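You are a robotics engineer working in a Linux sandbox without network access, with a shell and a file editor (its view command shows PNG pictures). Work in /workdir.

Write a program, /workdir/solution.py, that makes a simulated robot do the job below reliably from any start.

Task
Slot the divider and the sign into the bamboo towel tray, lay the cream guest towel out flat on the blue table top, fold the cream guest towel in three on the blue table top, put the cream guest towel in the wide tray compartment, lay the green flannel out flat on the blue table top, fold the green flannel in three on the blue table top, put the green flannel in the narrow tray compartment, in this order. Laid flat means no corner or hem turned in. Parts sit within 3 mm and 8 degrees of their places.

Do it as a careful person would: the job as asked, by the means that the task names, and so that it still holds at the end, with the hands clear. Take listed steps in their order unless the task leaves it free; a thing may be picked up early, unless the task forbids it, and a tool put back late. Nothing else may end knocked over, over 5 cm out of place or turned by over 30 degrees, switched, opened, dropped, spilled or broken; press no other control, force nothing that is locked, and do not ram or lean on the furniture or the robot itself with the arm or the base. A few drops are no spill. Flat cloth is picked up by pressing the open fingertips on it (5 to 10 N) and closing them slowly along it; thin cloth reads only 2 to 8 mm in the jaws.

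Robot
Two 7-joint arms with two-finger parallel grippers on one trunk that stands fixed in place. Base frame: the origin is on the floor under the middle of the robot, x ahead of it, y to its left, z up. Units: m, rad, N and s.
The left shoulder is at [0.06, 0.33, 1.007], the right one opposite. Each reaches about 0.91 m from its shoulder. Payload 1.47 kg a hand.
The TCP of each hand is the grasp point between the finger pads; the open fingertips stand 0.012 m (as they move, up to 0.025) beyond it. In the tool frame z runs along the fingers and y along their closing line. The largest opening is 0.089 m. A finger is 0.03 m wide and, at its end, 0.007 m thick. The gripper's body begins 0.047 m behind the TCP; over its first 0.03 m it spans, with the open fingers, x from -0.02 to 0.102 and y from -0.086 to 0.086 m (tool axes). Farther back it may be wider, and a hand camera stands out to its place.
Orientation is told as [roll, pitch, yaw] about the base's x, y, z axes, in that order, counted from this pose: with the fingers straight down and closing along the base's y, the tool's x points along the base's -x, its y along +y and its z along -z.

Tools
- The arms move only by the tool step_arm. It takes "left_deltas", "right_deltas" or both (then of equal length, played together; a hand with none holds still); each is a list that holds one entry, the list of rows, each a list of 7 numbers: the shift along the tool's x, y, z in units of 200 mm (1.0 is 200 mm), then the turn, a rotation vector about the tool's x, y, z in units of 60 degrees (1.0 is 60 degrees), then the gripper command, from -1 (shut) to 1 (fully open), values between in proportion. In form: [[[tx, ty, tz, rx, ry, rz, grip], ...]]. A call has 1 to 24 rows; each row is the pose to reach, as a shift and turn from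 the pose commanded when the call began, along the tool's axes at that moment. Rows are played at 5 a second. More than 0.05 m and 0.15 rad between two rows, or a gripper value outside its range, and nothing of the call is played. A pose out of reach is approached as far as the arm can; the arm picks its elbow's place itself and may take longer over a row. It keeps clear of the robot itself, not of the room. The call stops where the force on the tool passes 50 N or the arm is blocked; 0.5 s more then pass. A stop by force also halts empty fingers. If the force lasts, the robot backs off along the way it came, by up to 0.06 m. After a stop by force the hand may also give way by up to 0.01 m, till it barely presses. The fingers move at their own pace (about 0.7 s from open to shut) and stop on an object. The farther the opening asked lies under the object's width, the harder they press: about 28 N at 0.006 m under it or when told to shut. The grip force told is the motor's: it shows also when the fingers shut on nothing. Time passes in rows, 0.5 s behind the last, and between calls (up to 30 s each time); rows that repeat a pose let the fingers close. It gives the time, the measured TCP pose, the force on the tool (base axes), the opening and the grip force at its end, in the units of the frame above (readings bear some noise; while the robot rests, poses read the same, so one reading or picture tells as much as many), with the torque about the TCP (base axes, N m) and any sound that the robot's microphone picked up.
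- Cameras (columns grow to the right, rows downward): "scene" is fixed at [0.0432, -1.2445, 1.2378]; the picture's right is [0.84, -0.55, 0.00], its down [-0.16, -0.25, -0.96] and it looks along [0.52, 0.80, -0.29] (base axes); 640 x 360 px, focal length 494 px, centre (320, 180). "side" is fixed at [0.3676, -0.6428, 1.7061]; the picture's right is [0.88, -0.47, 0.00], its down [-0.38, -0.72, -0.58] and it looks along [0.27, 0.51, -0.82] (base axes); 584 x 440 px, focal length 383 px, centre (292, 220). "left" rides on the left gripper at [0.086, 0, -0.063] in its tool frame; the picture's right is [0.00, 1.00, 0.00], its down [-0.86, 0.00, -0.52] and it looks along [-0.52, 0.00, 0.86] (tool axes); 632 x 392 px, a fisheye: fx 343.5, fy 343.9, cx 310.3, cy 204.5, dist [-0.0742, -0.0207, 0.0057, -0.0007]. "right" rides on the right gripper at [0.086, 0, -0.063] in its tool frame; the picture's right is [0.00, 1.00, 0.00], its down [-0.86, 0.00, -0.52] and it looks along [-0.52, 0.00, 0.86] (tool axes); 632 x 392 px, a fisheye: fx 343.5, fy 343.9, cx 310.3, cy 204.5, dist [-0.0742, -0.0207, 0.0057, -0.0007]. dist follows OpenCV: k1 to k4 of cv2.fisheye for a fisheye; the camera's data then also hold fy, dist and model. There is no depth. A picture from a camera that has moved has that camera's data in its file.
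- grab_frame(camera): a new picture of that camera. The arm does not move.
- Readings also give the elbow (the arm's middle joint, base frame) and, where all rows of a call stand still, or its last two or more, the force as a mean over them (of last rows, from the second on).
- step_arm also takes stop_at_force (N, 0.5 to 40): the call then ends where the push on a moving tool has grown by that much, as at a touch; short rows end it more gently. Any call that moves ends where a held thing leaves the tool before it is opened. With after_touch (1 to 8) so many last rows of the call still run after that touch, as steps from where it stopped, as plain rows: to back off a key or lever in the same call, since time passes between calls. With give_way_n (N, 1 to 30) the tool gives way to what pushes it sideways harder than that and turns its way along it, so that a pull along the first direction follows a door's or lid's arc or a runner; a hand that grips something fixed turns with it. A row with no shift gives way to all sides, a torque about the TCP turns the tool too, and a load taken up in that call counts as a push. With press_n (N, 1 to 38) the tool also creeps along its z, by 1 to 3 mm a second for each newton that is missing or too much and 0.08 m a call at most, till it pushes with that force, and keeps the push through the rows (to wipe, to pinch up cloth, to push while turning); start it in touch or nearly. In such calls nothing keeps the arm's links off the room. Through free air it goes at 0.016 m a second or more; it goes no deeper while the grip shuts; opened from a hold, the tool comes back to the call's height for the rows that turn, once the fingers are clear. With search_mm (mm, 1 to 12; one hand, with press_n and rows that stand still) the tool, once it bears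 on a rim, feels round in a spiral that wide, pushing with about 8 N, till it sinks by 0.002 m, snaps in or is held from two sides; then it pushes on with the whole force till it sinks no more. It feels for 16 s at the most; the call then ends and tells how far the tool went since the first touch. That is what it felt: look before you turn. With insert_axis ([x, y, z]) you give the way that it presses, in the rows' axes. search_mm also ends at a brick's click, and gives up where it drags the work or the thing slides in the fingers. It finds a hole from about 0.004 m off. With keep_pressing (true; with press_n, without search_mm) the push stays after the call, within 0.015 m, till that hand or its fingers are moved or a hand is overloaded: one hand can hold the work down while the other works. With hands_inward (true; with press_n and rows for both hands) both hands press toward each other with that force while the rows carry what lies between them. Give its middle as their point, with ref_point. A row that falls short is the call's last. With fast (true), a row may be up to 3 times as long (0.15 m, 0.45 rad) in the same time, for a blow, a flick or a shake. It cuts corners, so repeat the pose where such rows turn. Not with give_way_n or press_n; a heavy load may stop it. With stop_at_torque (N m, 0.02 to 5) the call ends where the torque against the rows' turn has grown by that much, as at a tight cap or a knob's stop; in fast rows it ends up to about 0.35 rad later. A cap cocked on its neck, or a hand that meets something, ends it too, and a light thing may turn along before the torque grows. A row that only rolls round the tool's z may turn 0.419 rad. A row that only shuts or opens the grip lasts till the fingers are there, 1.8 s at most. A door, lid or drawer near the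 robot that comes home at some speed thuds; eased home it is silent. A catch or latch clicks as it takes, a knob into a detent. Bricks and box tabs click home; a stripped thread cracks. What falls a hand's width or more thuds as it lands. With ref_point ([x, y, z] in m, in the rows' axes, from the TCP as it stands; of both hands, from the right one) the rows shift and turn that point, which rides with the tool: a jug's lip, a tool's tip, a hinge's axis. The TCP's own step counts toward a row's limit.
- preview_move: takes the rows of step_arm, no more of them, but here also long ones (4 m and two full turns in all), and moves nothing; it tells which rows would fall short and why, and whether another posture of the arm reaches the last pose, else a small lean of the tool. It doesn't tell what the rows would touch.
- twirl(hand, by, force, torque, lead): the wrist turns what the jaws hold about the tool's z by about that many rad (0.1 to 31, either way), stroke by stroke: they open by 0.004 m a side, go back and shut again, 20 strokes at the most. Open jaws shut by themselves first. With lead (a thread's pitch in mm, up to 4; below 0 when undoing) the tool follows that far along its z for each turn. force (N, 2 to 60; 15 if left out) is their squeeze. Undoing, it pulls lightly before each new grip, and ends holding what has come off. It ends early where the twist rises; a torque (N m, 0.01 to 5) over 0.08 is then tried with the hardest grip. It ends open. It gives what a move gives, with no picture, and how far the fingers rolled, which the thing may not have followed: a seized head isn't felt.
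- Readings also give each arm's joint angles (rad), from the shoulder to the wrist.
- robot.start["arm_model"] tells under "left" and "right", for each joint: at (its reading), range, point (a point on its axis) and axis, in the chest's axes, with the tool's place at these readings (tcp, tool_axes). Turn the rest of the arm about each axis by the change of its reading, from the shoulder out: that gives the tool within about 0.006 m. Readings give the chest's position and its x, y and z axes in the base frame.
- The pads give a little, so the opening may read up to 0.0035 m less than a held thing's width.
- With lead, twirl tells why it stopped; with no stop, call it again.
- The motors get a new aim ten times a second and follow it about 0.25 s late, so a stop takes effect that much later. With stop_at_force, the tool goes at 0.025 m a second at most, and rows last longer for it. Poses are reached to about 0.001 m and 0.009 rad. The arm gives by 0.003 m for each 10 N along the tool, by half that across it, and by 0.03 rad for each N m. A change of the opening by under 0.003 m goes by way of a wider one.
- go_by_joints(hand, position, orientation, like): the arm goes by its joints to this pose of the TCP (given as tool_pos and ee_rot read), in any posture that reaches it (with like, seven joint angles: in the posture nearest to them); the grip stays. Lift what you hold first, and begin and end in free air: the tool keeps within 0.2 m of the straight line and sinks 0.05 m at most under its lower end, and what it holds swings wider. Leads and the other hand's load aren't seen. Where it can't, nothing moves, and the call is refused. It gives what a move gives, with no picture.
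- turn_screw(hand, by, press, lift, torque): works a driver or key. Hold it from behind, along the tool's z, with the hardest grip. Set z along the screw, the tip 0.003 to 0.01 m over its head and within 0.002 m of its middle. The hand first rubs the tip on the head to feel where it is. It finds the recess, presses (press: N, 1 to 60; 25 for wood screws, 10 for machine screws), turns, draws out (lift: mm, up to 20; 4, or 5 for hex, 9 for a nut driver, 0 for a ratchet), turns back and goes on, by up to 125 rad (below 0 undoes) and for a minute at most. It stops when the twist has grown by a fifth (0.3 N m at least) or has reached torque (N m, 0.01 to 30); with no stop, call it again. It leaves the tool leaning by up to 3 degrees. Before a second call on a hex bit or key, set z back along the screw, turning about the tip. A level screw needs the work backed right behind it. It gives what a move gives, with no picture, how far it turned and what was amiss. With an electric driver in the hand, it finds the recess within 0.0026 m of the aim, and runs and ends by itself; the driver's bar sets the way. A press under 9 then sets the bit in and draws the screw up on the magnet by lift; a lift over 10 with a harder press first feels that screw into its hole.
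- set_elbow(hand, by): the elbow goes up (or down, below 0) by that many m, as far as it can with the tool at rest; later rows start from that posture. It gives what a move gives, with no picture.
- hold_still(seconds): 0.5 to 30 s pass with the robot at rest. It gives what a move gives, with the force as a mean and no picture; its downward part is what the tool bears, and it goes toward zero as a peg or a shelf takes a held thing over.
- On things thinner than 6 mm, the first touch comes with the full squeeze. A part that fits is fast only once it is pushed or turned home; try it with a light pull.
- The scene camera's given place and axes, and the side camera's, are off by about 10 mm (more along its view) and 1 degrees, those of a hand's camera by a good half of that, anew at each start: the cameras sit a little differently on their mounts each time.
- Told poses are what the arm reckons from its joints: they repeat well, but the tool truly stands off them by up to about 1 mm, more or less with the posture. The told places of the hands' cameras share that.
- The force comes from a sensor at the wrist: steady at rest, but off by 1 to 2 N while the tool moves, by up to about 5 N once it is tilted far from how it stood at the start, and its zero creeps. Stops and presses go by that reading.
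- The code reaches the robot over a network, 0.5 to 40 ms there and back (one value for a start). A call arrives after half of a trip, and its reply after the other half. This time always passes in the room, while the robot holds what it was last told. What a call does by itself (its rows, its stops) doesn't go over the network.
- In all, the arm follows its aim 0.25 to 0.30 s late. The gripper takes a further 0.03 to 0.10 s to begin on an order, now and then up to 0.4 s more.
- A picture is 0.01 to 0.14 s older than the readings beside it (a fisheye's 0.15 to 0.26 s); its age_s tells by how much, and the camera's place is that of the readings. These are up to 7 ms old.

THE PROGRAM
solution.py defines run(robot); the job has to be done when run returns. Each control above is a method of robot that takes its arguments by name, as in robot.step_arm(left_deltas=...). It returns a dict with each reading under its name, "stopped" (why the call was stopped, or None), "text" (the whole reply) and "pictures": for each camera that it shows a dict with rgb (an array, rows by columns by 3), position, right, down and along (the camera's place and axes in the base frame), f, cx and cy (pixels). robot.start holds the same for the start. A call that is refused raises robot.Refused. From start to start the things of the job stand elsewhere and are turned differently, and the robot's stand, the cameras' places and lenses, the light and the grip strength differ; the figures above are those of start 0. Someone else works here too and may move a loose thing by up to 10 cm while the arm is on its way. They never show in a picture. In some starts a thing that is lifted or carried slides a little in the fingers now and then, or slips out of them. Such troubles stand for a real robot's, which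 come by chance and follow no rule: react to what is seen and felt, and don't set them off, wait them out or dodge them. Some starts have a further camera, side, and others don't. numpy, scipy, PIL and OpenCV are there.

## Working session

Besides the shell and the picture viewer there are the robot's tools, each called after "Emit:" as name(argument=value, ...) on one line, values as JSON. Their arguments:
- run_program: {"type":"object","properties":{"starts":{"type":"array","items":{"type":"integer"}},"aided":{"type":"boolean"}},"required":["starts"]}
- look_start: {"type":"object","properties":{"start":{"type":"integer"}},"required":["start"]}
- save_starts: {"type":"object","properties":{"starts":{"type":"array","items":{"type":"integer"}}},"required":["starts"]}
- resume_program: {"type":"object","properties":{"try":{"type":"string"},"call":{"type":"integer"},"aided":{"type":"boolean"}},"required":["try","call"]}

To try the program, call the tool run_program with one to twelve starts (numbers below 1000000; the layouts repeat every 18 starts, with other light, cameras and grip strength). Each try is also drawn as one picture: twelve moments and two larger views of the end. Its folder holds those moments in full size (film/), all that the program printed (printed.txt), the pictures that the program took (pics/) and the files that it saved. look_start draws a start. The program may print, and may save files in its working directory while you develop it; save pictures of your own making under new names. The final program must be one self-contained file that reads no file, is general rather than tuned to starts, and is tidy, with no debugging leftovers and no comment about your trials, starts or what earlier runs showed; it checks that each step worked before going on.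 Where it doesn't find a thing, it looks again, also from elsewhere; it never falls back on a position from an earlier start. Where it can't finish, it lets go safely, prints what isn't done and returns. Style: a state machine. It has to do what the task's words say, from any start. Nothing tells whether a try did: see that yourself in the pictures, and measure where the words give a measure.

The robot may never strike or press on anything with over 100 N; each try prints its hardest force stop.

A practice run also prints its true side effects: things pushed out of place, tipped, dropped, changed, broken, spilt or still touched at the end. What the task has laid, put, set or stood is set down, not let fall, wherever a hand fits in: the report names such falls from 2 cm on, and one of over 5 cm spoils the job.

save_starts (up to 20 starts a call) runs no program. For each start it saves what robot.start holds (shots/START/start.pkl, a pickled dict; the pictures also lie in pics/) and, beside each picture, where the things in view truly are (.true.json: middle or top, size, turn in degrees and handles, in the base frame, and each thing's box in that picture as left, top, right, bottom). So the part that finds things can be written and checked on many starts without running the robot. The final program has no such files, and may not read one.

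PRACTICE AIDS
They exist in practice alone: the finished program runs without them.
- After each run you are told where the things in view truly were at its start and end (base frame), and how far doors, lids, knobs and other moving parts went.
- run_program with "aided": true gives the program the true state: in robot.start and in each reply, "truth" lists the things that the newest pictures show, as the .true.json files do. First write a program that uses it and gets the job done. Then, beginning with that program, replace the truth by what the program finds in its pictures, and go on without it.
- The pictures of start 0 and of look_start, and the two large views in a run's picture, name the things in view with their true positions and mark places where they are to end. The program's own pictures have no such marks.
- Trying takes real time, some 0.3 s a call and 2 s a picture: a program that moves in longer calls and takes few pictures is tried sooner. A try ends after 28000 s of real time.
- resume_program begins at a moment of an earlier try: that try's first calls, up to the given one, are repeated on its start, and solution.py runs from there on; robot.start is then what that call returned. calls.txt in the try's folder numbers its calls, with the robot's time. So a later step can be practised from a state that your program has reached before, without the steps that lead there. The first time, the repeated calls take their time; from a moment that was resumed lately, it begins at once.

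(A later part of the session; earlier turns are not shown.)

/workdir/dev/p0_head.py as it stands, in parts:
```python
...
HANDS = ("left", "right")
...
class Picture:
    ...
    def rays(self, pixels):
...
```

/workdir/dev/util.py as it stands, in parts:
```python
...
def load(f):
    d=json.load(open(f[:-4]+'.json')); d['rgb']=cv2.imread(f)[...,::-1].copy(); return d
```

```bash
cd /workdir/dev; cat p0_head.py p1_body.py p2_vis.py dbg.py
```

```text
import math

import cv2
import numpy as np
from scipy import ndimage, optimize
from scipy.spatial.transform import Rotation

HANDS = ("left", "right")
DOWN = np.diag([-1.0, 1.0, -1.0])
UP = np.array([0.0, 0.0, 1.0])
MAX_OPENING = 0.089


def vec(*values):
    return np.array(values, float)


def unit(v):
    v = np.asarray(v, float)
    return v / (np.linalg.norm(v) + 1e-12)


def wrap(angle, period=2 * math.pi):
    return (angle + period / 2) % period - period / 2


def turn(axis, angle):
    return Rotation.from_rotvec(unit(axis) * angle).as_matrix()


def attitude(yaw=0.0, pitch=0.0, roll=0.0):
    return Rotation.from_euler("xyz", [roll, pitch, yaw]).as_matrix() @ DOWN


class Picture:
    def __init__(self, data):
        self.rgb = np.asarray(data["rgb"])
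        self.position = np.array(data["position"], float)
        self.axes = np.array([data["right"], data["down"], data["along"]], float).T
        self.focal = vec(data["f"], data.get("fy", data["f"]))
        self.centre = vec(data["cx"], data["cy"])
        self.dist = np.array(data["dist"], float) if data.get("model") == "fisheye" else None

    def _bend(self, theta):
        t2 = theta * theta
        k = self.dist
        return theta * (1 + t2 * (k[0] + t2 * (k[1] + t2 * (k[2] + t2 * k[3]))))

    def project(self, points):
        q = (np.asarray(points, float) - self.position) @ self.axes
        if self.dist is None:
            return q[..., :2] / np.maximum(q[..., 2:], 1e-6) * self.focal + self.centre
        r = np.hypot(q[..., 0], q[..., 1]) + 1e-12
        theta = np.minimum(np.arctan2(r, q[..., 2]), 1.6)
        return q[..., :2] * (self._bend(theta) / r)[..., None] * self.focal + self.centre

    def rays(self, pixels):
        n = (np.asarray(pixels, float) - self.centre) / self.focal
        if self.dist is None:
            d = np.concatenate([n, np.ones_like(n[..., :1])], -1)
            d /= np.linalg.norm(d, axis=-1, keepdims=True)
        else:
            r = np.hypot(n[..., 0], n[..., 1]) + 1e-12
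            grid = np.linspace(0, 1.6, 1601)
            theta = np.interp(r, self._bend(grid), grid)
            d = np.concatenate([n * (np.sin(theta) / r)[..., None], np.cos(theta)[..., None]], -1)
        return d @ self.axes.T

    def on_plane(self, pixels, z):
        d = self.rays(pixels)
        return self.position + d * ((z - self.position[2]) / np.minimum(d[..., 2], -1e-3))[..., None]


class Pose:
    """A hand's place: TCP position, yaw of the wrist, lean of the fingers (x, y) and the opening."""

    def __init__(self, p, yaw, lean=(0, 0), opening=MAX_OPENING):
        self.p, self.yaw, self.lean, self.opening = np.array(p, float), float(yaw), np.array(lean, float), opening

    @property
    def axes(self):
        return Rotation.from_rotvec([self.lean[1], -self.lean[0], 0]).as_matrix() @ attitude(self.yaw)

    def but(self, p=None, yaw=None, lean=None, opening=None, z=None, shift=(0, 0, 0)):
        pose = Pose(self.p if p is None else p, self.yaw if yaw is None else yaw,
                    self.lean if lean is None else lean, self.opening if opening is None else opening)
        pose.p += shift
        if z is not None:
            pose.p[2] = z
        return pose

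    def toward(self, other, s):
        return Pose(self.p + s * (other.p - self.p), self.yaw + s * (other.yaw - self.yaw),
                    self.lean + s * (other.lean - self.lean), other.opening)

    @staticmethod
    def of(p, axes, near_yaw, opening):
        lean = unit(axes[:2, 2]) * math.acos(np.clip(-axes[2, 2], -1, 1))
        upright = Rotation.from_rotvec([-lean[1], lean[0], 0]).as_matrix() @ axes
        yaw = math.atan2(-upright[1, 0], -upright[0, 0])
        return Pose(p, near_yaw + wrap(yaw - near_yaw), lean, opening)


SIDE = {"left": 1, "right": -1}
OTHER = {"left": "right", "right": "left"}
SHOULDER = {"left": vec(0.06, 0.33, 1.007), "right": vec(0.06, -0.33, 1.007)}
WRIST_BACK, WRIST_ASIDE, ARM_LENGTH = 0.247, 0.076, 0.638


def heading(v):
    return math.atan2(v[1], v[0])


def along(angle):
    return vec(math.cos(angle), math.sin(angle))


def overreach(hand, pose):
    """By how much the pose lies beyond the arm's reach (below 0: within it)."""
    z = pose.axes[:, 2]
    d = pose.p - WRIST_BACK * z - SHOULDER[hand]
    axial = d @ z
    return math.hypot(axial, np.linalg.norm(d - axial * z) - WRIST_ASIDE) - ARM_LENGTH


def leaning(hand, pose, limit=1.2):
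    """The pose, with the fingers leant away from the shoulder as far as it takes to reach it."""
    away = unit((pose.p - SHOULDER[hand])[:2])
    for angle in np.arange(0, limit, 0.02):
        leant = pose.but(lean=pose.lean + angle * away)
        if overreach(hand, leant) <= 0:
            break
    return leant


def mid_yaw(hand, p):
    """The yaw in the middle of the wrist's range at this place: the camera is on the far side."""
    return heading(np.asarray(p)[:2] - SHOULDER[hand][:2]) + SIDE[hand] * (math.pi - 0.25)


def nearest(yaw, target, period=math.pi):
    return target + wrap(yaw - target, period)


class Body:
    def __init__(self, robot):
        self.robot = robot
        self.last = robot.start
        self.aim = {}
        for hand in HANDS:
            opening = 0.0 if self.last[hand + "_grasp_force"] > 5 else min(MAX_OPENING, self.opening(hand))
            self.aim[hand] = self.measured(hand, opening)

    def measured(self, hand, opening):
        roll, pitch, yaw = self.last[hand + "_ee_rot"]
        near = mid_yaw(hand, self.pos(hand)) + SIDE[hand] * self.last[hand + "_joint angles"][6]
        return Pose.of(self.pos(hand), attitude(yaw, pitch, roll), near, opening)

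    def pos(self, hand):
        return np.array(self.last[hand + "_tool_pos"], float)

    def opening(self, hand):
        return self.last[hand + "_opening"]

    def force(self, hand):
        return np.array(self.last[hand + "_wrist_force"], float)

    def play(self, paths, **options):
        count = len(next(iter(paths.values())))
        for first in range(0, count, 24):
            args = {}
            for hand, path in paths.items():
                origin, axes = self.aim[hand].p, self.aim[hand].axes
                rows = []
                for pose in path[first:first + 24]:
                    shift = axes.T @ (pose.p - origin) / 0.2
                    spin = Rotation.from_matrix(axes.T @ pose.axes).as_rotvec() / (math.pi / 3)
                    rows.append([float(v) for v in (*shift, *spin, np.clip(2 * pose.opening / MAX_OPENING - 1, -1, 1))])
                args[hand + "_deltas"] = [rows]
            self.last = self.robot.step_arm(**args, **options)
            short = any("out of reach" in key for key in self.last)
            if short: st(self, "SHORT")  #DBG
            for hand, path in paths.items():
                pose = path[first:first + 24][-1]
                led = self.last["stopped"] or short or "press_n" in options or "give_way_n" in options
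                self.aim[hand] = self.measured(hand, pose.opening) if led else pose
            if self.last["stopped"] or short:
                return self.last["stopped"] or "fell short"
        return None

    def move(self, goals, step=0.045, spin=0.14, hold=0, **options):
        goals = {h: [g] if isinstance(g, Pose) else g for h, g in goals.items()}
        paths = {h: [] for h in goals}
        now = dict(self.aim)
        for i in range(len(next(iter(goals.values())))):
            n = 1
            for h in goals:
                a, b = now[h], goals[h][i]
                n = max(n, math.ceil(np.linalg.norm(b.p - a.p) / step),
                        math.ceil((abs(b.yaw - a.yaw) + np.linalg.norm(b.lean - a.lean)) / spin))
            for h in goals:
                paths[h] += [now[h].toward(goals[h][i], k / n) for k in range(1, n + 1)]
                now[h] = goals[h][i]
        for h in goals:
            paths[h] += [paths[h][-1]] * hold
        if step > 0.05 or spin > 0.15:
            options["fast"] = True
        return self.play(paths, **options)

    def go(self, hand, *poses, **options):
        return self.move({hand: list(poses)}, **options)

    def hurry(self, goals, **options):
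        return self.move(goals, step=0.08, spin=0.33, **options)

    def look(self, camera):
        reply = self.robot.grab_frame(camera=camera)
        self.seen = reply  #DBG
        return Picture(reply["pictures"][camera])


TABLE_Z = 0.74
TABLE_HALF = vec(0.35, 0.74)


def tones(rgb):
    """Per pixel: warmth (red over blue), greenness and brightness, as logarithms."""
    l = np.log(rgb.astype(np.float32) + 4)
    return np.stack([l[..., 0] - l[..., 2], l[..., 1] - (l[..., 0] + l[..., 2]) / 2, l.mean(-1)], -1)


class Plan:
    """A picture redrawn from above on a level plane; rows run along x and columns along y."""

    def __init__(self, picture, low, high, z, cell):
        self.low, self.cell, self.picture = np.asarray(low, float), cell, picture
        xs, ys = (np.arange(low[i], high[i], cell) for i in (0, 1))
        self.xy = np.dstack(np.meshgrid(xs, ys, indexing="ij"))
        uv = picture.project(np.dstack([self.xy, np.full(self.xy.shape[:2], z)])).astype(np.float32)
        self.rgb = cv2.remap(picture.rgb, uv[..., 0], uv[..., 1], cv2.INTER_CUBIC)
        self.seen = self.rgb.max(-1) > 45
        t = tones(cv2.GaussianBlur(self.rgb, (0, 0), 1.0))
        self.tone = t - np.median(t[self.seen][::7], 0)

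    def mask(self, name):
        w, g, l = np.moveaxis(self.tone, -1, 0)
        m = (g > 0.12) & (w < 0.45) if name == "green" else (w + 0.3 * np.maximum(l, 0) > 0.22) & (w < 0.6) & (g < 0.1) & (l > -0.7)
        m = (m & self.seen).astype(np.uint8)
        m = cv2.morphologyEx(m, cv2.MORPH_OPEN, np.ones((3, 3), np.uint8))
        cs, _ = cv2.findContours(m, cv2.RETR_EXTERNAL, cv2.CHAIN_APPROX_NONE)
        c = max(cs, key=cv2.contourArea)[:, 0, ::-1]
        return self.low + c * self.cell


def resample(outline, gap):
    closed = np.vstack([outline, outline[:1]])
    s = np.r_[0, np.cumsum(np.linalg.norm(np.diff(closed, axis=0), axis=1))]
    t = np.linspace(0, s[-1], max(8, int(s[-1] / gap)), endpoint=False)
    return np.stack([np.interp(t, s, closed[:, i]) for i in (0, 1)], -1)


def tips(outline):
    c = resample(ndimage.gaussian_filter1d(outline, 1.5, axis=0, mode="wrap"), 0.001)
    a, b = np.roll(c, 20, 0) - c, np.roll(c, -20, 0) - c
    sign = np.sign(cv2.contourArea(c.astype(np.float32), True))
    angle = np.arctan2(sign * (b[:, 0] * a[:, 1] - b[:, 1] * a[:, 0]), (a * b).sum(1)) % (2 * math.pi)
    found = np.flatnonzero((angle == ndimage.minimum_filter1d(angle, 31, mode="wrap")) & (angle < 2.4))
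    return [(c[i], unit(unit(c[i - 30] - c[i]) + unit(c[(i + 30) % len(c)] - c[i])), angle[i]) for i in found]


def truth(reply, name):
    for t in reply.get("truth", []):
        if name in t["name"]:
            return t


import time as _time
_T0 = _time.time()
def log(*a):
    with open("log.txt", "a") as f:
        print("[%5.0f]" % (_time.time() - _T0), *[np.round(x, 4).tolist() if isinstance(x, (np.ndarray, float)) else x for x in a], file=f)


def st(b, tag, hands=HANDS):
    log(tag, "t=%.1f" % b.last["time"], (b.last["stopped"] or "")[:70], *[(h[0], b.last[h + "_tool_pos"], b.last[h + "_wrist_force"], b.opening(h), b.last[h + "_grasp_force"]) for h in hands],
        {k: v for k, v in b.last.items() if not k.startswith(("left_", "right_", "chest", "stopped")) and "joints allow" not in k and k not in ("stopped", "text", "time", "truth", "pictures")})
```

```bash
cd /workdir/dev; cat ex_common.py asm_truth.py; cat mk.sh last.sh util.py mont.py
```

```text
import json
OBS = []
def joints(b): log("   q", b.last["left_joint angles"], b.last["right_joint angles"])

def home(b):
    for h in sorted(HANDS, key=lambda h: -SIDE[h] * b.pos(h)[1]):
        b.last = b.robot.go_by_joints(hand=h, position=[0.45, SIDE[h] * 0.33, 1.02], orientation=[0, 0, SIDE[h] * 3.0], like=[0, 0.1, 0, 2.0, 0, 1.0, 0])
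        b.aim[h] = b.measured(h, MAX_OPENING); st(b, "home", [h]); joints(b)

def rest(h, W):
    return Pose((0.42, SIDE[h] * 0.55 + min(0, W[1]) * 0.5, 1.02), SIDE[h] * math.pi)

def observe(b, tab, name, at, h="left"):
    plans = []
    for dy in (0,):
        v = Pose((at[0] - 0.06, at[1] + dy, 1.18), SIDE[h] * math.pi, (0.36, 0))
        goals = {h: v}
        goals[OTHER[h]] = rest(OTHER[h], at)
        b.hurry(goals, hold=1)
        plans.append(Plan(b.look(h), tab[:2] + (-0.345, -0.2), tab[:2] + (0.13, 0.52), 0.744, 0.001))
    t = truth(b.seen, name)
    OBS.append(dict(name=name, tab=tab.tolist(), truth=t, cams=[p.picture.position.tolist() for p in plans])); json.dump(OBS, open("obs.json", "w"))
    o = plans[-1].mask(name)
    im = plans[-1].rgb[..., ::-1].copy()
    px = lambda p: tuple(int(v) for v in ((np.array(p[:2]) - plans[-1].low) / 0.001)[::-1])
    T = tips(o)
    for p, d, a in T: cv2.line(im, px(p), px(p - 0.02 * d), (0, 255, 255), 2)
    im = im
    for i, k in enumerate(t["own_corners"]): cv2.circle(im, px(k), 6, [(0, 0, 255), (0, 255, 0), (255, 0, 0), (255, 0, 255)][i], 2)
    cv2.imwrite("o%02d.png" % len(OBS), im[::-1, ::-1])
    log("OBS", len(OBS), t["lies_open"], t["own_corners"], t["top_z"])
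    return o, T, t

def pinch(b, gs, force=7):
    b.hurry({h: [g.but(z=0.88), g.but(z=0.80)] for h, g in gs.items()})
    for h, g in gs.items():
        b.go(h, g.but(z=0.745), stop_at_force=3, step=0.005)
    b.play({h: [b.aim[h]] * 2 + [b.aim[h].but(opening=w) for w in np.linspace(g.opening, 0, 4)[1:]] for h, g in gs.items()}, press_n=force); st(b, "pinch", gs)
    for h in gs: b.look(h)

def tip_pose(h, tip, w=0.04, d=0.027):
    xy = tip[0] + d * tip[1]
    return leaning(h, Pose((*xy, 0.77), nearest(heading(tip[1]) + math.pi / 2, mid_yaw(h, xy)), opening=w))

def drag(b, h, tip, tab, W, L):
    pinch(b, {h: tip_pose(h, tip)})
    yaw = b.aim[h].yaw
    P = lambda x, y, z: leaning(h, Pose((x, y, z), yaw, opening=0))
    p = b.pos(h); y1 = max(tab[1] - 0.13, W[1] - L / 2); x = tab[0] - 0.11
    b.go(h, P(p[0], p[1], 0.95))
    yaw = nearest(yaw + wrap(math.pi / 2 - heading(tip[1])), mid_yaw(h, W), 2 * math.pi)
    b.go(h, P(x, y1 + L, 0.75 + L), P(x, y1 + L - 0.15, 0.67 + L), P(x, y1, 0.78)); st(b, "dragged", [h])
    b.go(h, b.aim[h].but(opening=0.04)); b.go(h, b.aim[h].but(z=0.85))

def spread(b, pair, tab, W, span, depth):
    pair = dict(zip(HANDS, sorted(pair, key=lambda t: -t[0][1])))
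    gs = {h: tip_pose(h, t) for h, t in pair.items()}
    pinch(b, gs)
    line = heading(gs["left"].p - gs["right"].p); gap = np.linalg.norm(gs["left"].p - gs["right"].p)
    yaw = {h: b.aim[h].yaw + (math.pi / 2 - line) + wrap(line + (math.pi if h == "left" else 0) - heading(pair[h][1])) for h in HANDS}
    log("yaws", yaw, "gap", gap)
    P = lambda x, z, s, o=0: {h: leaning(h, Pose((x, W[1] + SIDE[h] * s / 2, z), yaw[h], opening=o)) for h in HANDS}
    b.move({h: leaning(h, b.aim[h].but(z=0.88)) for h in HANDS})
    x0 = tab[0] + 0.06; z0 = 0.77 + depth
    b.move(P(x0, z0, span - 0.12)); st(b, "up"); b.look("scene")
    b.move(P(x0, z0, span), step=0.004, stop_at_force=3); st(b, "taut")
    s = b.pos("left")[1] - b.pos("right")[1] - 0.004; log("span", s, span)
    b.look("left"); b.look("right"); b.look("scene")
    x1 = tab[0] - 0.29
    ways = [P(x0 - 0.1, z0 - 0.06, s), P(x1 + 0.03, 0.79, s), P(x1, 0.772, s)]
    b.move({h: [w[h] for w in ways] for h in HANDS}, step=0.03); st(b, "laid"); b.look("left"); b.look("right")
    b.move(P(x1, 0.772, s, 0.04)); b.move(P(x1, 0.86, s, 0.04))

def hem_pinch(b, gs, n, force=7):
    b.hurry({h: [g.but(z=0.88), g.but(z=0.79)] for h, g in gs.items()})
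    b.move({h: g.but(z=g.p[2]) for h, g in gs.items()}, step=0.01)
    w0 = next(iter(gs.values())).opening
    b.play({h: [b.aim[h]] * 4 + [b.aim[h].but(opening=w, shift=(*(n * (w0 - w) / 2), 0)) for w in list(np.linspace(w0, 0, 7)[1:]) + [0]] for h in gs}, press_n=force); st(b, "pinch", gs)
    for h in gs: b.look(h)

def fold(b, tab, name, W, sgn, D, zz, H):
    own = "left" if sgn > 0 else "right"
    o, T, t = observe(b, tab, name, W, own)
    K = np.array(t["own_corners"])[:, :2]
    E = K[np.argsort(-sgn * K[:, 1])[:2]]; E = E[np.argsort(-E[:, 0])]; u = unit(E[0] - E[1]); n = vec(-u[1], u[0]); n *= -sgn * np.sign(n[1])
    gs = {h: leaning(h, Pose((*(e + 0.02 * n + k * 0.022 * u), 0.772), nearest(heading(u), SIDE[h] * math.pi), opening=0.036)) for h, e, k in ((own, E[0], -1), (OTHER[own], E[1], 1))}
    hem_pinch(b, gs, n)
    b.play({h: [g.but(shift=(*(n * D * (1 - math.cos(a)) / 2), H * math.sin(a) + (zz - g.p[2]) * a / math.pi)) for a in np.linspace(0, math.pi, 15)[1:]] for h, g in b.aim.items()})
    st(b, "over"); b.look(own)
    b.move({h: g.but(opening=0.03) for h, g in b.aim.items()}); b.move({h: [g.but(shift=(*(0.02 * n), 0.03)), g.but(z=0.88)] for h, g in b.aim.items()})

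def transfer(b, tab, name, W, dy):
    h = "right"
    o, T, t = observe(b, tab, name, W, h)
    K = np.array(t["corners"])[:, :2]; K = K[np.argsort(K[:, 0])]
    m = K[:2].mean(0); n = unit(K[2:].mean(0) - m)
    hem_pinch(b, {h: Pose((*(m + 0.03 * n), 0.785), nearest(heading(n) + math.pi / 2, -1.5 * math.pi), opening=0.06)}, n, 9)
    g = b.aim[h]; R = 0.235
    arc = lambda g, n: [leaning(h, g.but(shift=(*(n * R * (1 - math.cos(a))), R * math.sin(a)))) for a in np.linspace(0, math.pi / 2, 14)]
    b.go(h, *arc(g, n)[1:]); b.go(h, b.aim[h].but(shift=(0, 0, 0.07))); b.look(h); b.look("scene"); log(truth(b.seen, name)); st(b, "up", [h])
    e = Pose((tab[0] - 0.105 - 0.14 + 0.05, tab[1] + dy, g.p[2] + 0.012), -1.5 * math.pi, opening=0)
    path = arc(e, vec(1, 0))[::-1]
    b.go(h, path[0].but(shift=(-0.02, 0, 0.07)), step=0.025, hold=3); b.look("scene"); b.look(h)
    b.go(h, path[0].but(shift=(-0.005, 0, 0.025)), step=0.02); b.look("scene"); log(truth(b.seen, name))
    b.go(h, *[p.but(shift=(0, 0, 0.02 * (1 - i / 12))) for i, p in enumerate(path[1:])]); st(b, "laid", [h]); b.look(h)
    b.go(h, b.aim[h].but(opening=0.06)); b.go(h, b.aim[h].but(z=0.9))
    b.hurry({h: Pose((tab[0] - 0.16, tab[1] + dy, 1.05), -math.pi, (0.36, 0))}); b.look(h); log(truth(b.seen, name), truth(b.seen, "wide"))


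def assemble(b, s):
    tab = np.array(truth(s, "table")["top"])
    tray = tab + vec(-0.105, -0.375, 0)
    d = truth(s, "divider"); c = np.array(d["centre"]); a = math.radians(d["yaw"]) + math.pi / 2
    h = "right"
    g = leaning(h, Pose((c[0], c[1], 0.783), nearest(a, mid_yaw(h, c)), opening=0.05))
    park = Pose((tab[0] - 0.25, 0.5, 1.05), 2.0)
    b.hurry({h: leaning(h, g.but(z=0.9)), "left": park})
    b.go(h, g); b.go(h, g.but(opening=0)); st(b, "div grasp", [h])
    loc = g.axes.T @ vec(*along(g.yaw), 0)
    inplane = g.lean @ along(g.yaw)
    t = Pose((tray[0], tray[1] - 0.026, 0.789), -math.pi, inplane * along(-math.pi), 0)
    b.go(h, leaning(h, g.but(z=0.85, opening=0)), t.but(z=0.85), t.but(z=0.83)); b.look(h)
    d = truth(b.seen, "divider")
    b.hurry({"left": leaning("left", Pose((tray[0] - 0.03, max(tray[1] + 0.27, -0.3), 0.9), 1.5 * math.pi, (0, -0.45)))}, hold=2); b.look("left"); st(b, "observer"); b.hurry({"left": park})
    b.go(h, t.but(z=0.828))
    b.go(h, t.but(z=0.785), step=0.005, stop_at_force=5); st(b, "div down", [h])
    if b.pos(h)[2] > 0.795:
        b.play({h: [b.aim[h]] * 3}, press_n=10, search_mm=4); st(b, "search", [h])
    b.go(h, b.aim[h].but(opening=0.04)); b.go(h, t.but(z=0.9, opening=0.04)); b.look(h)
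    d = truth(s, "sign"); c = np.array(d["centre"]); a = math.radians(d["yaw"]) + math.pi / 2
    def grasp(h, c, a):
        return Pose((c[0], c[1], 0.806), a + SIDE[h] * math.pi, 0.45 * along(a))
    def back(g, d): return g.but(shift=-d * g.axes[:, 2])
    if overreach(h, grasp(h, c, a)) > 0:
        h = "left"; g = grasp(h, c, a)
        b.hurry({h: back(g, 0.08)}); b.look(h); b.go(h, g); b.go(h, g.but(opening=0)); st(b, "sign grasp", [h])
        c = vec(tab[0] - 0.15, max(tab[1] - 0.05, -0.15)); a = 0
        t = grasp(h, c, a).but(opening=0)
        b.go(h, g.but(z=0.82, opening=0), t.but(z=0.82), t.but(z=0.812))
        b.go(h, t.but(z=0.8), step=0.002, stop_at_force=3); st(b, "sign down", [h])
        b.go(h, b.aim[h].but(opening=MAX_OPENING)); b.go(h, back(b.aim[h], 0.08)); b.hurry({h: park})
    h = "right"; g = grasp(h, c, a)
    b.hurry({h: back(g, 0.08)}); b.look(h); b.go(h, g); b.go(h, g.but(opening=0)); st(b, "sign grasp", [h])
    t = grasp(h, tray + vec(0.181, 0.055, 0), 0).but(opening=0)
    b.go(h, g.but(z=0.875, opening=0), t.but(z=0.875), t.but(z=0.852)); b.look(h)
    if b.opening(h) > 0.07:
        b.go(h, t.but(z=0.8), step=0.005, stop_at_force=10); st(b, "sign down", [h])
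    b.go(h, b.aim[h].but(opening=MAX_OPENING)); b.go(h, back(b.aim[h], 0.1)); b.look(h)


#!/bin/bash
cd /workdir; cat dev/p0_head.py dev/p1_body.py dev/p2_vis.py dev/dbg.py dev/ex_common.py dev/$1.py > solution.py; python3 -c "import solution"; date
#!/bin/bash
R=$(ls -d /workdir/runs/* | tail -1); echo $R; date
cat $R/log.txt | cut -c1-${3:-230}
python3 /workdir/dev/mont.py ${1:-4} ${2:-420} $(ls $R/pics/*.png | grep -v /000_) $(ls $R/o*.png | tail -1)
import sys,json,glob,os,cv2,numpy as np
sys.path.insert(0,'/workdir/dev')
from mont import mont
def load(f):
    d=json.load(open(f[:-4]+'.json')); d['rgb']=cv2.imread(f)[...,::-1].copy(); return d
import sys,cv2,numpy as np
def mont(ims,out,cols=3,w=None,labels=None):
    ims=[cv2.imread(i) if isinstance(i,str) else i for i in ims]
    if w: ims=[cv2.resize(i,(w,int(i.shape[0]*w/i.shape[1])),interpolation=cv2.INTER_AREA if w<i.shape[1] else cv2.INTER_CUBIC) for i in ims]
    H=max(i.shape[0] for i in ims);W=max(i.shape[1] for i in ims)
    rows=(len(ims)+cols-1)//cols
    o=np.zeros((rows*H,cols*W,3),np.uint8)
    for k,i in enumerate(ims):
        if i.ndim==2: i=np.dstack([i]*3)
        y,x=k//cols*H,k%cols*W
        o[y:y+i.shape[0],x:x+i.shape[1]]=i
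        if labels: cv2.putText(o,labels[k],(x+3,y+14),0,0.5,(0,255,255),1,cv2.LINE_AA)
    cv2.imwrite(out,o)
if __name__=='__main__':
    fs=sys.argv[3:]
    mont(fs,'/workdir/pics/m.png',int(sys.argv[1]),int(sys.argv[2]) or None,[f.split('/')[-1][:-4] for f in fs])
```

```bash
cd /workdir; cat dev/e8b.py; ls runs/009_start2 runs/009_start2/pics; cat runs/009_start2/pics/$(ls runs/009_start2/pics | grep json | sed -n 8p); cat shots/2/pics/*left.true.json | head -c 5000; ls shots/2 shots/2/pics
```

```text
def assemble(b, s):
    tab = np.array(truth(s, "table")["top"])
    tray = tab + vec(-0.105, -0.375, 0)
    d = truth(s, "divider"); c = np.array(d["centre"]); a = math.radians(d["yaw"]) + math.pi / 2
    h = "right"
    g = leaning(h, Pose((c[0], c[1], 0.783), nearest(a, mid_yaw(h, c)), opening=0.05))
    park = Pose((tab[0] - 0.25, 0.5, 1.05), 2.0)
    b.hurry({h: leaning(h, g.but(z=0.9)), "left": park})
    b.go(h, g); b.go(h, g.but(opening=0)); st(b, "div grasp", [h])
    loc = g.axes.T @ vec(*along(g.yaw), 0)
    inplane = g.lean @ along(g.yaw)
    t = Pose((tray[0], tray[1] - 0.026, 0.789), -math.pi, inplane * along(-math.pi), 0)
    b.go(h, leaning(h, g.but(z=0.85, opening=0)), t.but(z=0.85), t.but(z=0.83)); b.look(h)
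    d = truth(b.seen, "divider")
    b.hurry({"left": leaning("left", Pose((tray[0] - 0.03, max(tray[1] + 0.27, -0.3), 0.9), 1.5 * math.pi, (0, -0.45)))}, hold=2); b.look("left"); st(b, "observer"); b.hurry({"left": park})
    b.go(h, t.but(z=0.828))
    b.go(h, t.but(z=0.785), step=0.005, stop_at_force=5); st(b, "div down", [h])
    if b.pos(h)[2] > 0.795:
        b.play({h: [b.aim[h]] * 3}, press_n=10, search_mm=4); st(b, "search", [h])
    b.go(h, b.aim[h].but(opening=0.04)); b.go(h, t.but(z=0.9, opening=0.04)); b.look(h)
    d = truth(s, "sign"); c = np.array(d["centre"]); a = math.radians(d["yaw"]) + math.pi / 2
    def grasp(h, c, a):
        return Pose((c[0], c[1], 0.806), a + SIDE[h] * math.pi, 0.45 * along(a))
    def back(g, d): return g.but(shift=-d * g.axes[:, 2])
    if overreach(h, grasp(h, c, a)) > 0:
        h = "left"; g = grasp(h, c, a)
        b.hurry({h: back(g, 0.08)}); b.look(h); b.go(h, g); b.go(h, g.but(opening=0)); st(b, "sign grasp", [h])
        c = vec(tab[0] - 0.15, max(tab[1] - 0.05, -0.15)); a = 0
        t = grasp(h, c, a).but(opening=0)
        b.go(h, g.but(z=0.82, opening=0), t.but(z=0.82), t.but(z=0.812))
        b.go(h, t.but(z=0.8), step=0.002, stop_at_force=3); st(b, "sign down", [h])
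        b.go(h, b.aim[h].but(opening=MAX_OPENING)); b.go(h, back(b.aim[h], 0.08)); b.hurry({h: park})
    h = "right"; g = grasp(h, c, a)
    b.hurry({h: back(g, 0.08)}); b.look(h); b.go(h, g); b.go(h, g.but(opening=0)); st(b, "sign grasp", [h])
    t = grasp(h, tray + vec(0.181, 0.055, 0), 0).but(opening=0)
    b.go(h, g.but(z=0.875, opening=0), t.but(z=0.875), t.but(z=0.852)); b.look(h)
    if b.opening(h) > 0.07:
        b.go(h, t.but(z=0.8), step=0.005, stop_at_force=10); st(b, "sign down", [h])
    b.go(h, b.aim[h].but(opening=MAX_OPENING)); b.go(h, back(b.aim[h], 0.1)); b.look(h)


def run(robot):
    b = Body(robot)
    s = robot.start
    home(b)
    tab = np.array(truth(s, "table")["top"])
    def both(x, y, z, yaw, lean, y0=0):
        b.hurry({h: Pose((x, y0 + SIDE[h] * y, z), SIDE[h] * yaw, (lean[0], SIDE[h] * lean[1])) for h in HANDS}, hold=2)
        for h in HANDS: b.look(h)
        st(b, "view"); joints(b)
    both(0.42, 0.33, 1.2, math.pi, (0.4, 0))
    y0 = tab[1] * 0.6; x0 = 0.42 + (tab[0] - 0.57) * 0.5
    both(x0, 0.22, 1.05, 1.45 * math.pi, (0.45, 0.15), y0)
    both(x0 + 0.12, 0.22, 1.0, math.pi, (0.9, -0.1), y0)
    both(x0, 0.2, 1.05, 0.55 * math.pi, (0.4, -0.6), y0)
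    both(x0 + 0.05, 0.25, 1.05, 0.5, (0, -0.2), y0)
    both(0.42, 0.33, 1.1, math.pi, (0.4, 0))
    h = "right"; tray = tab + vec(-0.105, -0.375, 0)
    b.hurry({h: Pose((tray[0] - 0.05, tray[1], 1.12), -math.pi, (0.36, 0)), "left": rest("left", tab)}, hold=2); b.look(h)
    for n in ("divider", "sign"):
        c = np.array(truth(s, n)["centre"])
        b.hurry({h: leaning(h, Pose((c[0] - 0.06, c[1], 1.08 if n == "divider" else 0.92), -math.pi, (0.36, 0)))}, hold=2); b.look(h)
    assemble(b, s)
runs/009_start2:
calls.txt
film
film.png
log.txt
pics
printed.txt
solution.py

runs/009_start2/pics:
000_left.json
000_left.png
000_right.json
000_right.png
000_scene.json
000_scene.png
000_side.json
000_side.png
005_left.json
005_left.png
006_right.json
006_right.png
008_left.json
008_left.png
009_right.json
009_right.png
012_left.json
012_left.png
013_right.json
013_right.png
015_left.json
015_left.png
016_right.json
016_right.png
018_left.json
018_left.png
019_right.json
019_right.png
022_left.json
022_left.png
023_right.json
023_right.png
025_right.json
025_right.png
027_right.json
027_right.png
030_right.json
030_right.png
036_right.json
036_right.png
038_left.json
038_left.png
047_right.json
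047_right.png
050_right.json
050_right.png
055_right.json
055_right.png
059_right.json
059_right.png
{"position": [0.4754, -0.4755, 1.123], "right": [-0.8957, -0.1838, -0.4051], "down": [-0.3139, 0.9064, 0.2826], "along": [0.3152, 0.3802, -0.8696], "f": 343.5, "cx": 310.3, "cy": 204.5, "fy": 343.9, "dist": [-0.0742, -0.0207, 0.0057, -0.0007], "model": "fisheye", "age_s": 0.233}{"time_s": 0.0, "things": [{"name": "dark divider", "centre": [0.622, -0.264, 0.762], "size": [0.014, 0.319, 0.044], "yaw": -95.0, "tilt": 0, "foot_top_z": [0.74, 0.784], "box": [92, 106, 150, 306]}, {"name": "towel sign", "centre": [0.704, -0.109, 0.78], "size": [0.08, 0.016, 0.08], "yaw": -114.0, "tilt": 0, "foot_top_z": [0.74, 0.82], "box": [187, 252, 249, 307]}, {"name": "cream guest towel", "centre": [0.738, 0.156, 0.765], "corners": [[0.834, 0.198, 0.744], [0.708, 0.268, 0.753], [0.679, 0.034, 0.743], [0.716, 0.025, 0.751]], "top_z": 0.806, "own_corners": [[0.75, 0.234, 0.744], [0.672, 0.166, 0.743], [0.679, 0.034, 0.743], [0.744, 0.229, 0.791]], "lies_open": 0.22, "box": [315, 238, 470, 321]}, {"name": "blue table top", "top": [0.72, -0.3, 0.74], "size": [1.48, 0.7], "yaw": -90.0}, {"name": "wide tray compartment", "top": [0.615, -0.608, 0.746], "size": [0.173, 0.32], "yaw": -90.0}, {"name": "green flannel", "centre": [0.527, 0.107, 0.761], "corners": [[0.614, 0.163, 0.762], [0.548, 0.196, 0.763], [0.435, 0.063, 0.744], [0.526, 0.01, 0.748]], "top_z": 0.799, "own_corners": [[0.569, 0.084, 0.743], [0.513, 0.008, 0.748], [0.443, 0.038, 0.747], [0.613, 0.141, 0.748]], "lies_open": 0.3, "box": [301, 69, 454, 218]}, {"name": "narrow tray compartment", "top": [0.615, -0.769, 0.746], "size": [0.121, 0.32], "yaw": -90.0}]}shots/2:
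pics
start.pkl

shots/2/pics:
000_left.json
000_left.png
000_left.true.json
000_right.json
000_right.png
000_right.true.json
000_scene.json
000_scene.png
000_scene.true.json
000_side.json
000_side.png
000_side.true.json
```

```bash
cd /workdir; python3 dev/mont.py 5 400 $(ls runs/009_start2/pics/*.png)
```

```text
(no output)
```

View /workdir/pics/m.png

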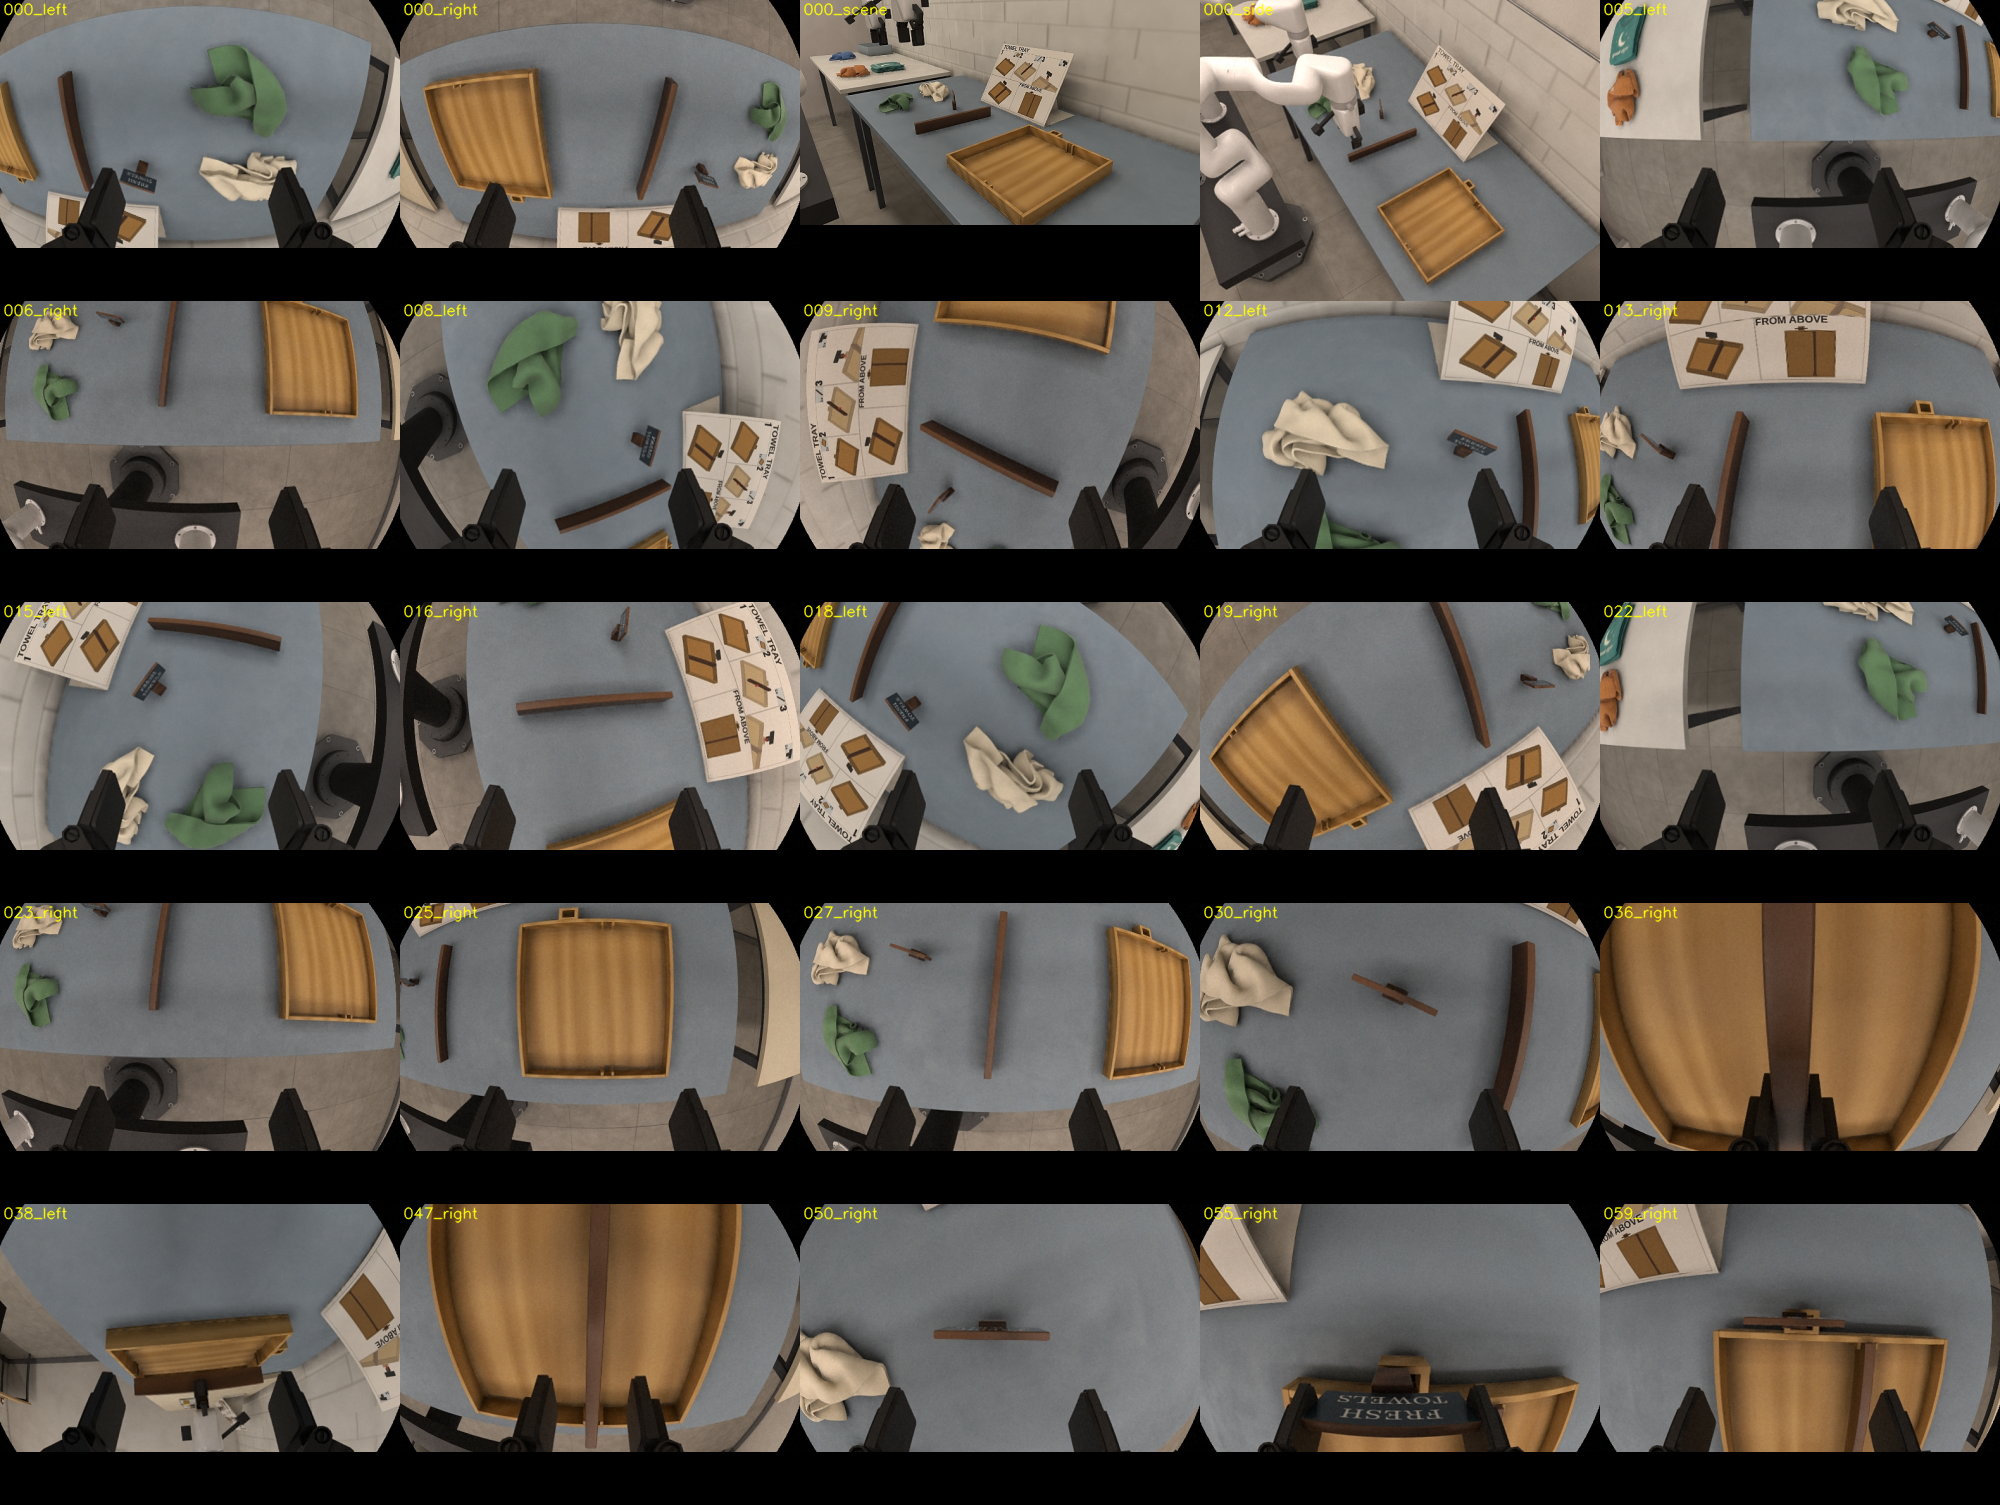

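```bash
mkdir -p /workdir/t; cd /workdir; cat > t/cal1.py <<'E'
import sys,time; sys.path.insert(0,'/workdir/dev')
from util import *
exec(open('/workdir/dev/p0_head.py').read())
def feats(p):
    g=cv2.cvtColor(p.rgb,cv2.COLOR_RGB2GRAY)
    m=np.full(g.shape,255,np.uint8); m[250:,90:215]=0; m[250:,400:545]=0
    k,d=cv2.SIFT_create(1500,contrastThreshold=0.02).detectAndCompute(g,m)
    d=np.sqrt(d/d.sum(1,keepdims=True))
    return p.rays(np.array([q.pt for q in k])+OFF)@p.axes, d
def calibrate(views):
    F=[feats(p) for h,p in views]
    I,J,A,B=[],[],[],[]
    for i in range(len(views)):
        for j in range(i):
            s=F[i][1]@F[j][1].T
            o=np.argpartition(-s,1,axis=1)[:,:2]; r=np.arange(len(s))
            d=np.sqrt(np.maximum(2-2*s[r[:,None],o],0))
            ok=(d[:,0]<0.75*d[:,1])&(s.argmax(0)[o[:,0]]==r)
            I+=[i]*ok.sum(); J+=[j]*ok.sum(); A+=list(F[i][0][ok]); B+=list(F[j][0][o[ok,0]])
    I,J,A,B=map(np.array,(I,J,A,B))
    H=np.array([HANDS.index(h) for h,p in views]); P=np.array([p.position for h,p in views]); R=np.array([p.axes for h,p in views])
    def res(x):
        x=x.reshape(2,6)
        C=P+np.einsum('nij,nj->ni',R,x[H,:3]); Q=R@Rotation.from_rotvec(x[:,3:]).as_matrix()[H]
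        a=np.einsum('nij,nj->ni',Q[I],A); b=np.einsum('nij,nj->ni',Q[J],B); t=C[J]-C[I]
        ta,tb=np.cross(t,a),np.cross(t,b)
        return 343*(ta*b).sum(1)/np.sqrt((ta**2).sum(1)+(tb**2).sum(1))
    x=np.zeros(12); prior=np.tile([.006]*3+[.01]*3,2)
    for gate,sc in ((15,3),(4,1),(1.5,.3)):
        ok=np.abs(res(x))<gate
        r=optimize.least_squares(lambda x:np.r_[res(x)[ok]/sc,x/prior*0.5],x,loss='cauchy',x_scale=prior); x=r.x
    cov=np.linalg.inv(r.jac.T@r.jac)
    print(len(I),ok.sum(),'med',np.median(np.abs(res(x)[ok])).round(3)); print((x*1000).round(1)); print(' sd',(np.sqrt(np.diag(cov))*1000).round(1))
    return x.reshape(2,6)
OFF=-0.25
if __name__=='__main__':
  import pickle
  out={}
  for s in (2,4,6,11,13):
    fs=[f for f in sorted(glob.glob(f'/workdir/runs/009_start{s}/pics/*.png')) if 'left' in f or 'right' in f][:17]
    V=[(f[:-4].split('_')[-1],Picture(load(f))) for f in fs]
    print('start',s); t=time.time()
    out[s]=calibrate(V); print(time.time()-t)
    calibrate(V[:2]+V[4:10])
  pickle.dump(out,open('/workdir/t/cal.pkl','wb'))
E
python3 t/cal1.py
```

```text
start 2
2898 1803 med 0.292
[ 1.4  2.9 -8.8 -5.9 -1.6  5.4  2.9 -4.2  1.8  2.5 -1.4 -6.5]
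 sd [0.1 0.2 0.3 0.4 0.2 0.3 0.2 0.2 0.3 0.3 0.3 0.4]
1.7712600231170654
1156 807 med 0.212
[  2.    1.7 -12.3  -7.3  -2.5   8.    4.6  -3.4  -1.4   3.5  -4.   -4.1]
 sd [0.2 0.3 0.5 0.6 0.3 0.7 0.3 0.3 0.4 0.5 0.4 0.6]
start 4
3120 1778 med 0.286
[ -6.9  -1.4   0.1  -4.2   0.8   7.6   5.3   5.8  -0.5 -12.4   1.5   1.4]
 sd [0.2 0.2 0.2 0.4 0.2 0.3 0.2 0.2 0.2 0.4 0.2 0.3]
1.5650360584259033
1114 803 med 0.186
[ -6.2  -2.1  -3.4  -5.9  -0.3   8.9   5.3   6.2  -3.6 -12.6   1.5   3.2]
 sd [0.2 0.3 0.5 0.5 0.4 0.6 0.3 0.3 0.5 0.6 0.5 0.6]
start 6
3410 2288 med 0.297
[ 6.5  3.  -1.   1.7  5.5 -7.5  2.9 -0.4 -2.  -1.2  7.2 -5.2]
 sd [0.1 0.1 0.2 0.3 0.2 0.3 0.1 0.1 0.2 0.3 0.2 0.2]
1.597269058227539
1102 802 med 0.223
[ 7.   3.  -2.3  0.9  4.4 -5.5  3.2 -0.  -3.  -0.8  6.5 -3.1]
 sd [0.2 0.3 0.5 0.7 0.3 0.5 0.2 0.2 0.4 0.4 0.4 0.5]
start 11
4352 2749 med 0.281
[-1.9  3.5  9.1  2.4 -3.5 -9.  -4.8 -0.8  8.1  3.  10.8 10.3]
 sd [0.2 0.1 0.2 0.3 0.2 0.2 0.1 0.1 0.1 0.3 0.2 0.2]
2.0485730171203613
1278 938 med 0.187
[-1.4  3.3  6.8  2.4 -4.3 -7.2 -5.3 -1.1  5.9  2.1 11.7 10. ]
 sd [0.2 0.3 0.4 0.6 0.3 0.4 0.2 0.3 0.4 0.5 0.4 0.5]
start 13
3619 2283 med 0.258
[ -0.8   4.9  -5.5   0.6   4.2   2.7   0.7   4.3   7.9   2.9 -10.6   3.7]
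 sd [0.1 0.2 0.2 0.4 0.2 0.3 0.1 0.1 0.2 0.3 0.2 0.2]
1.7234225273132324
1275 953 med 0.188
[  0.2   4.4  -6.9  -0.9   2.6   2.1   0.5   3.8   6.4   1.6 -10.2   3.8]
 sd [0.2 0.3 0.4 0.6 0.4 0.6 0.2 0.3 0.4 0.6 0.4 0.6]
```

```bash
cd /workdir; ls runs/009_start6/pics/*.png | tail -9 | xargs python3 dev/mont.py 3 632
```

```text
(no output)
```

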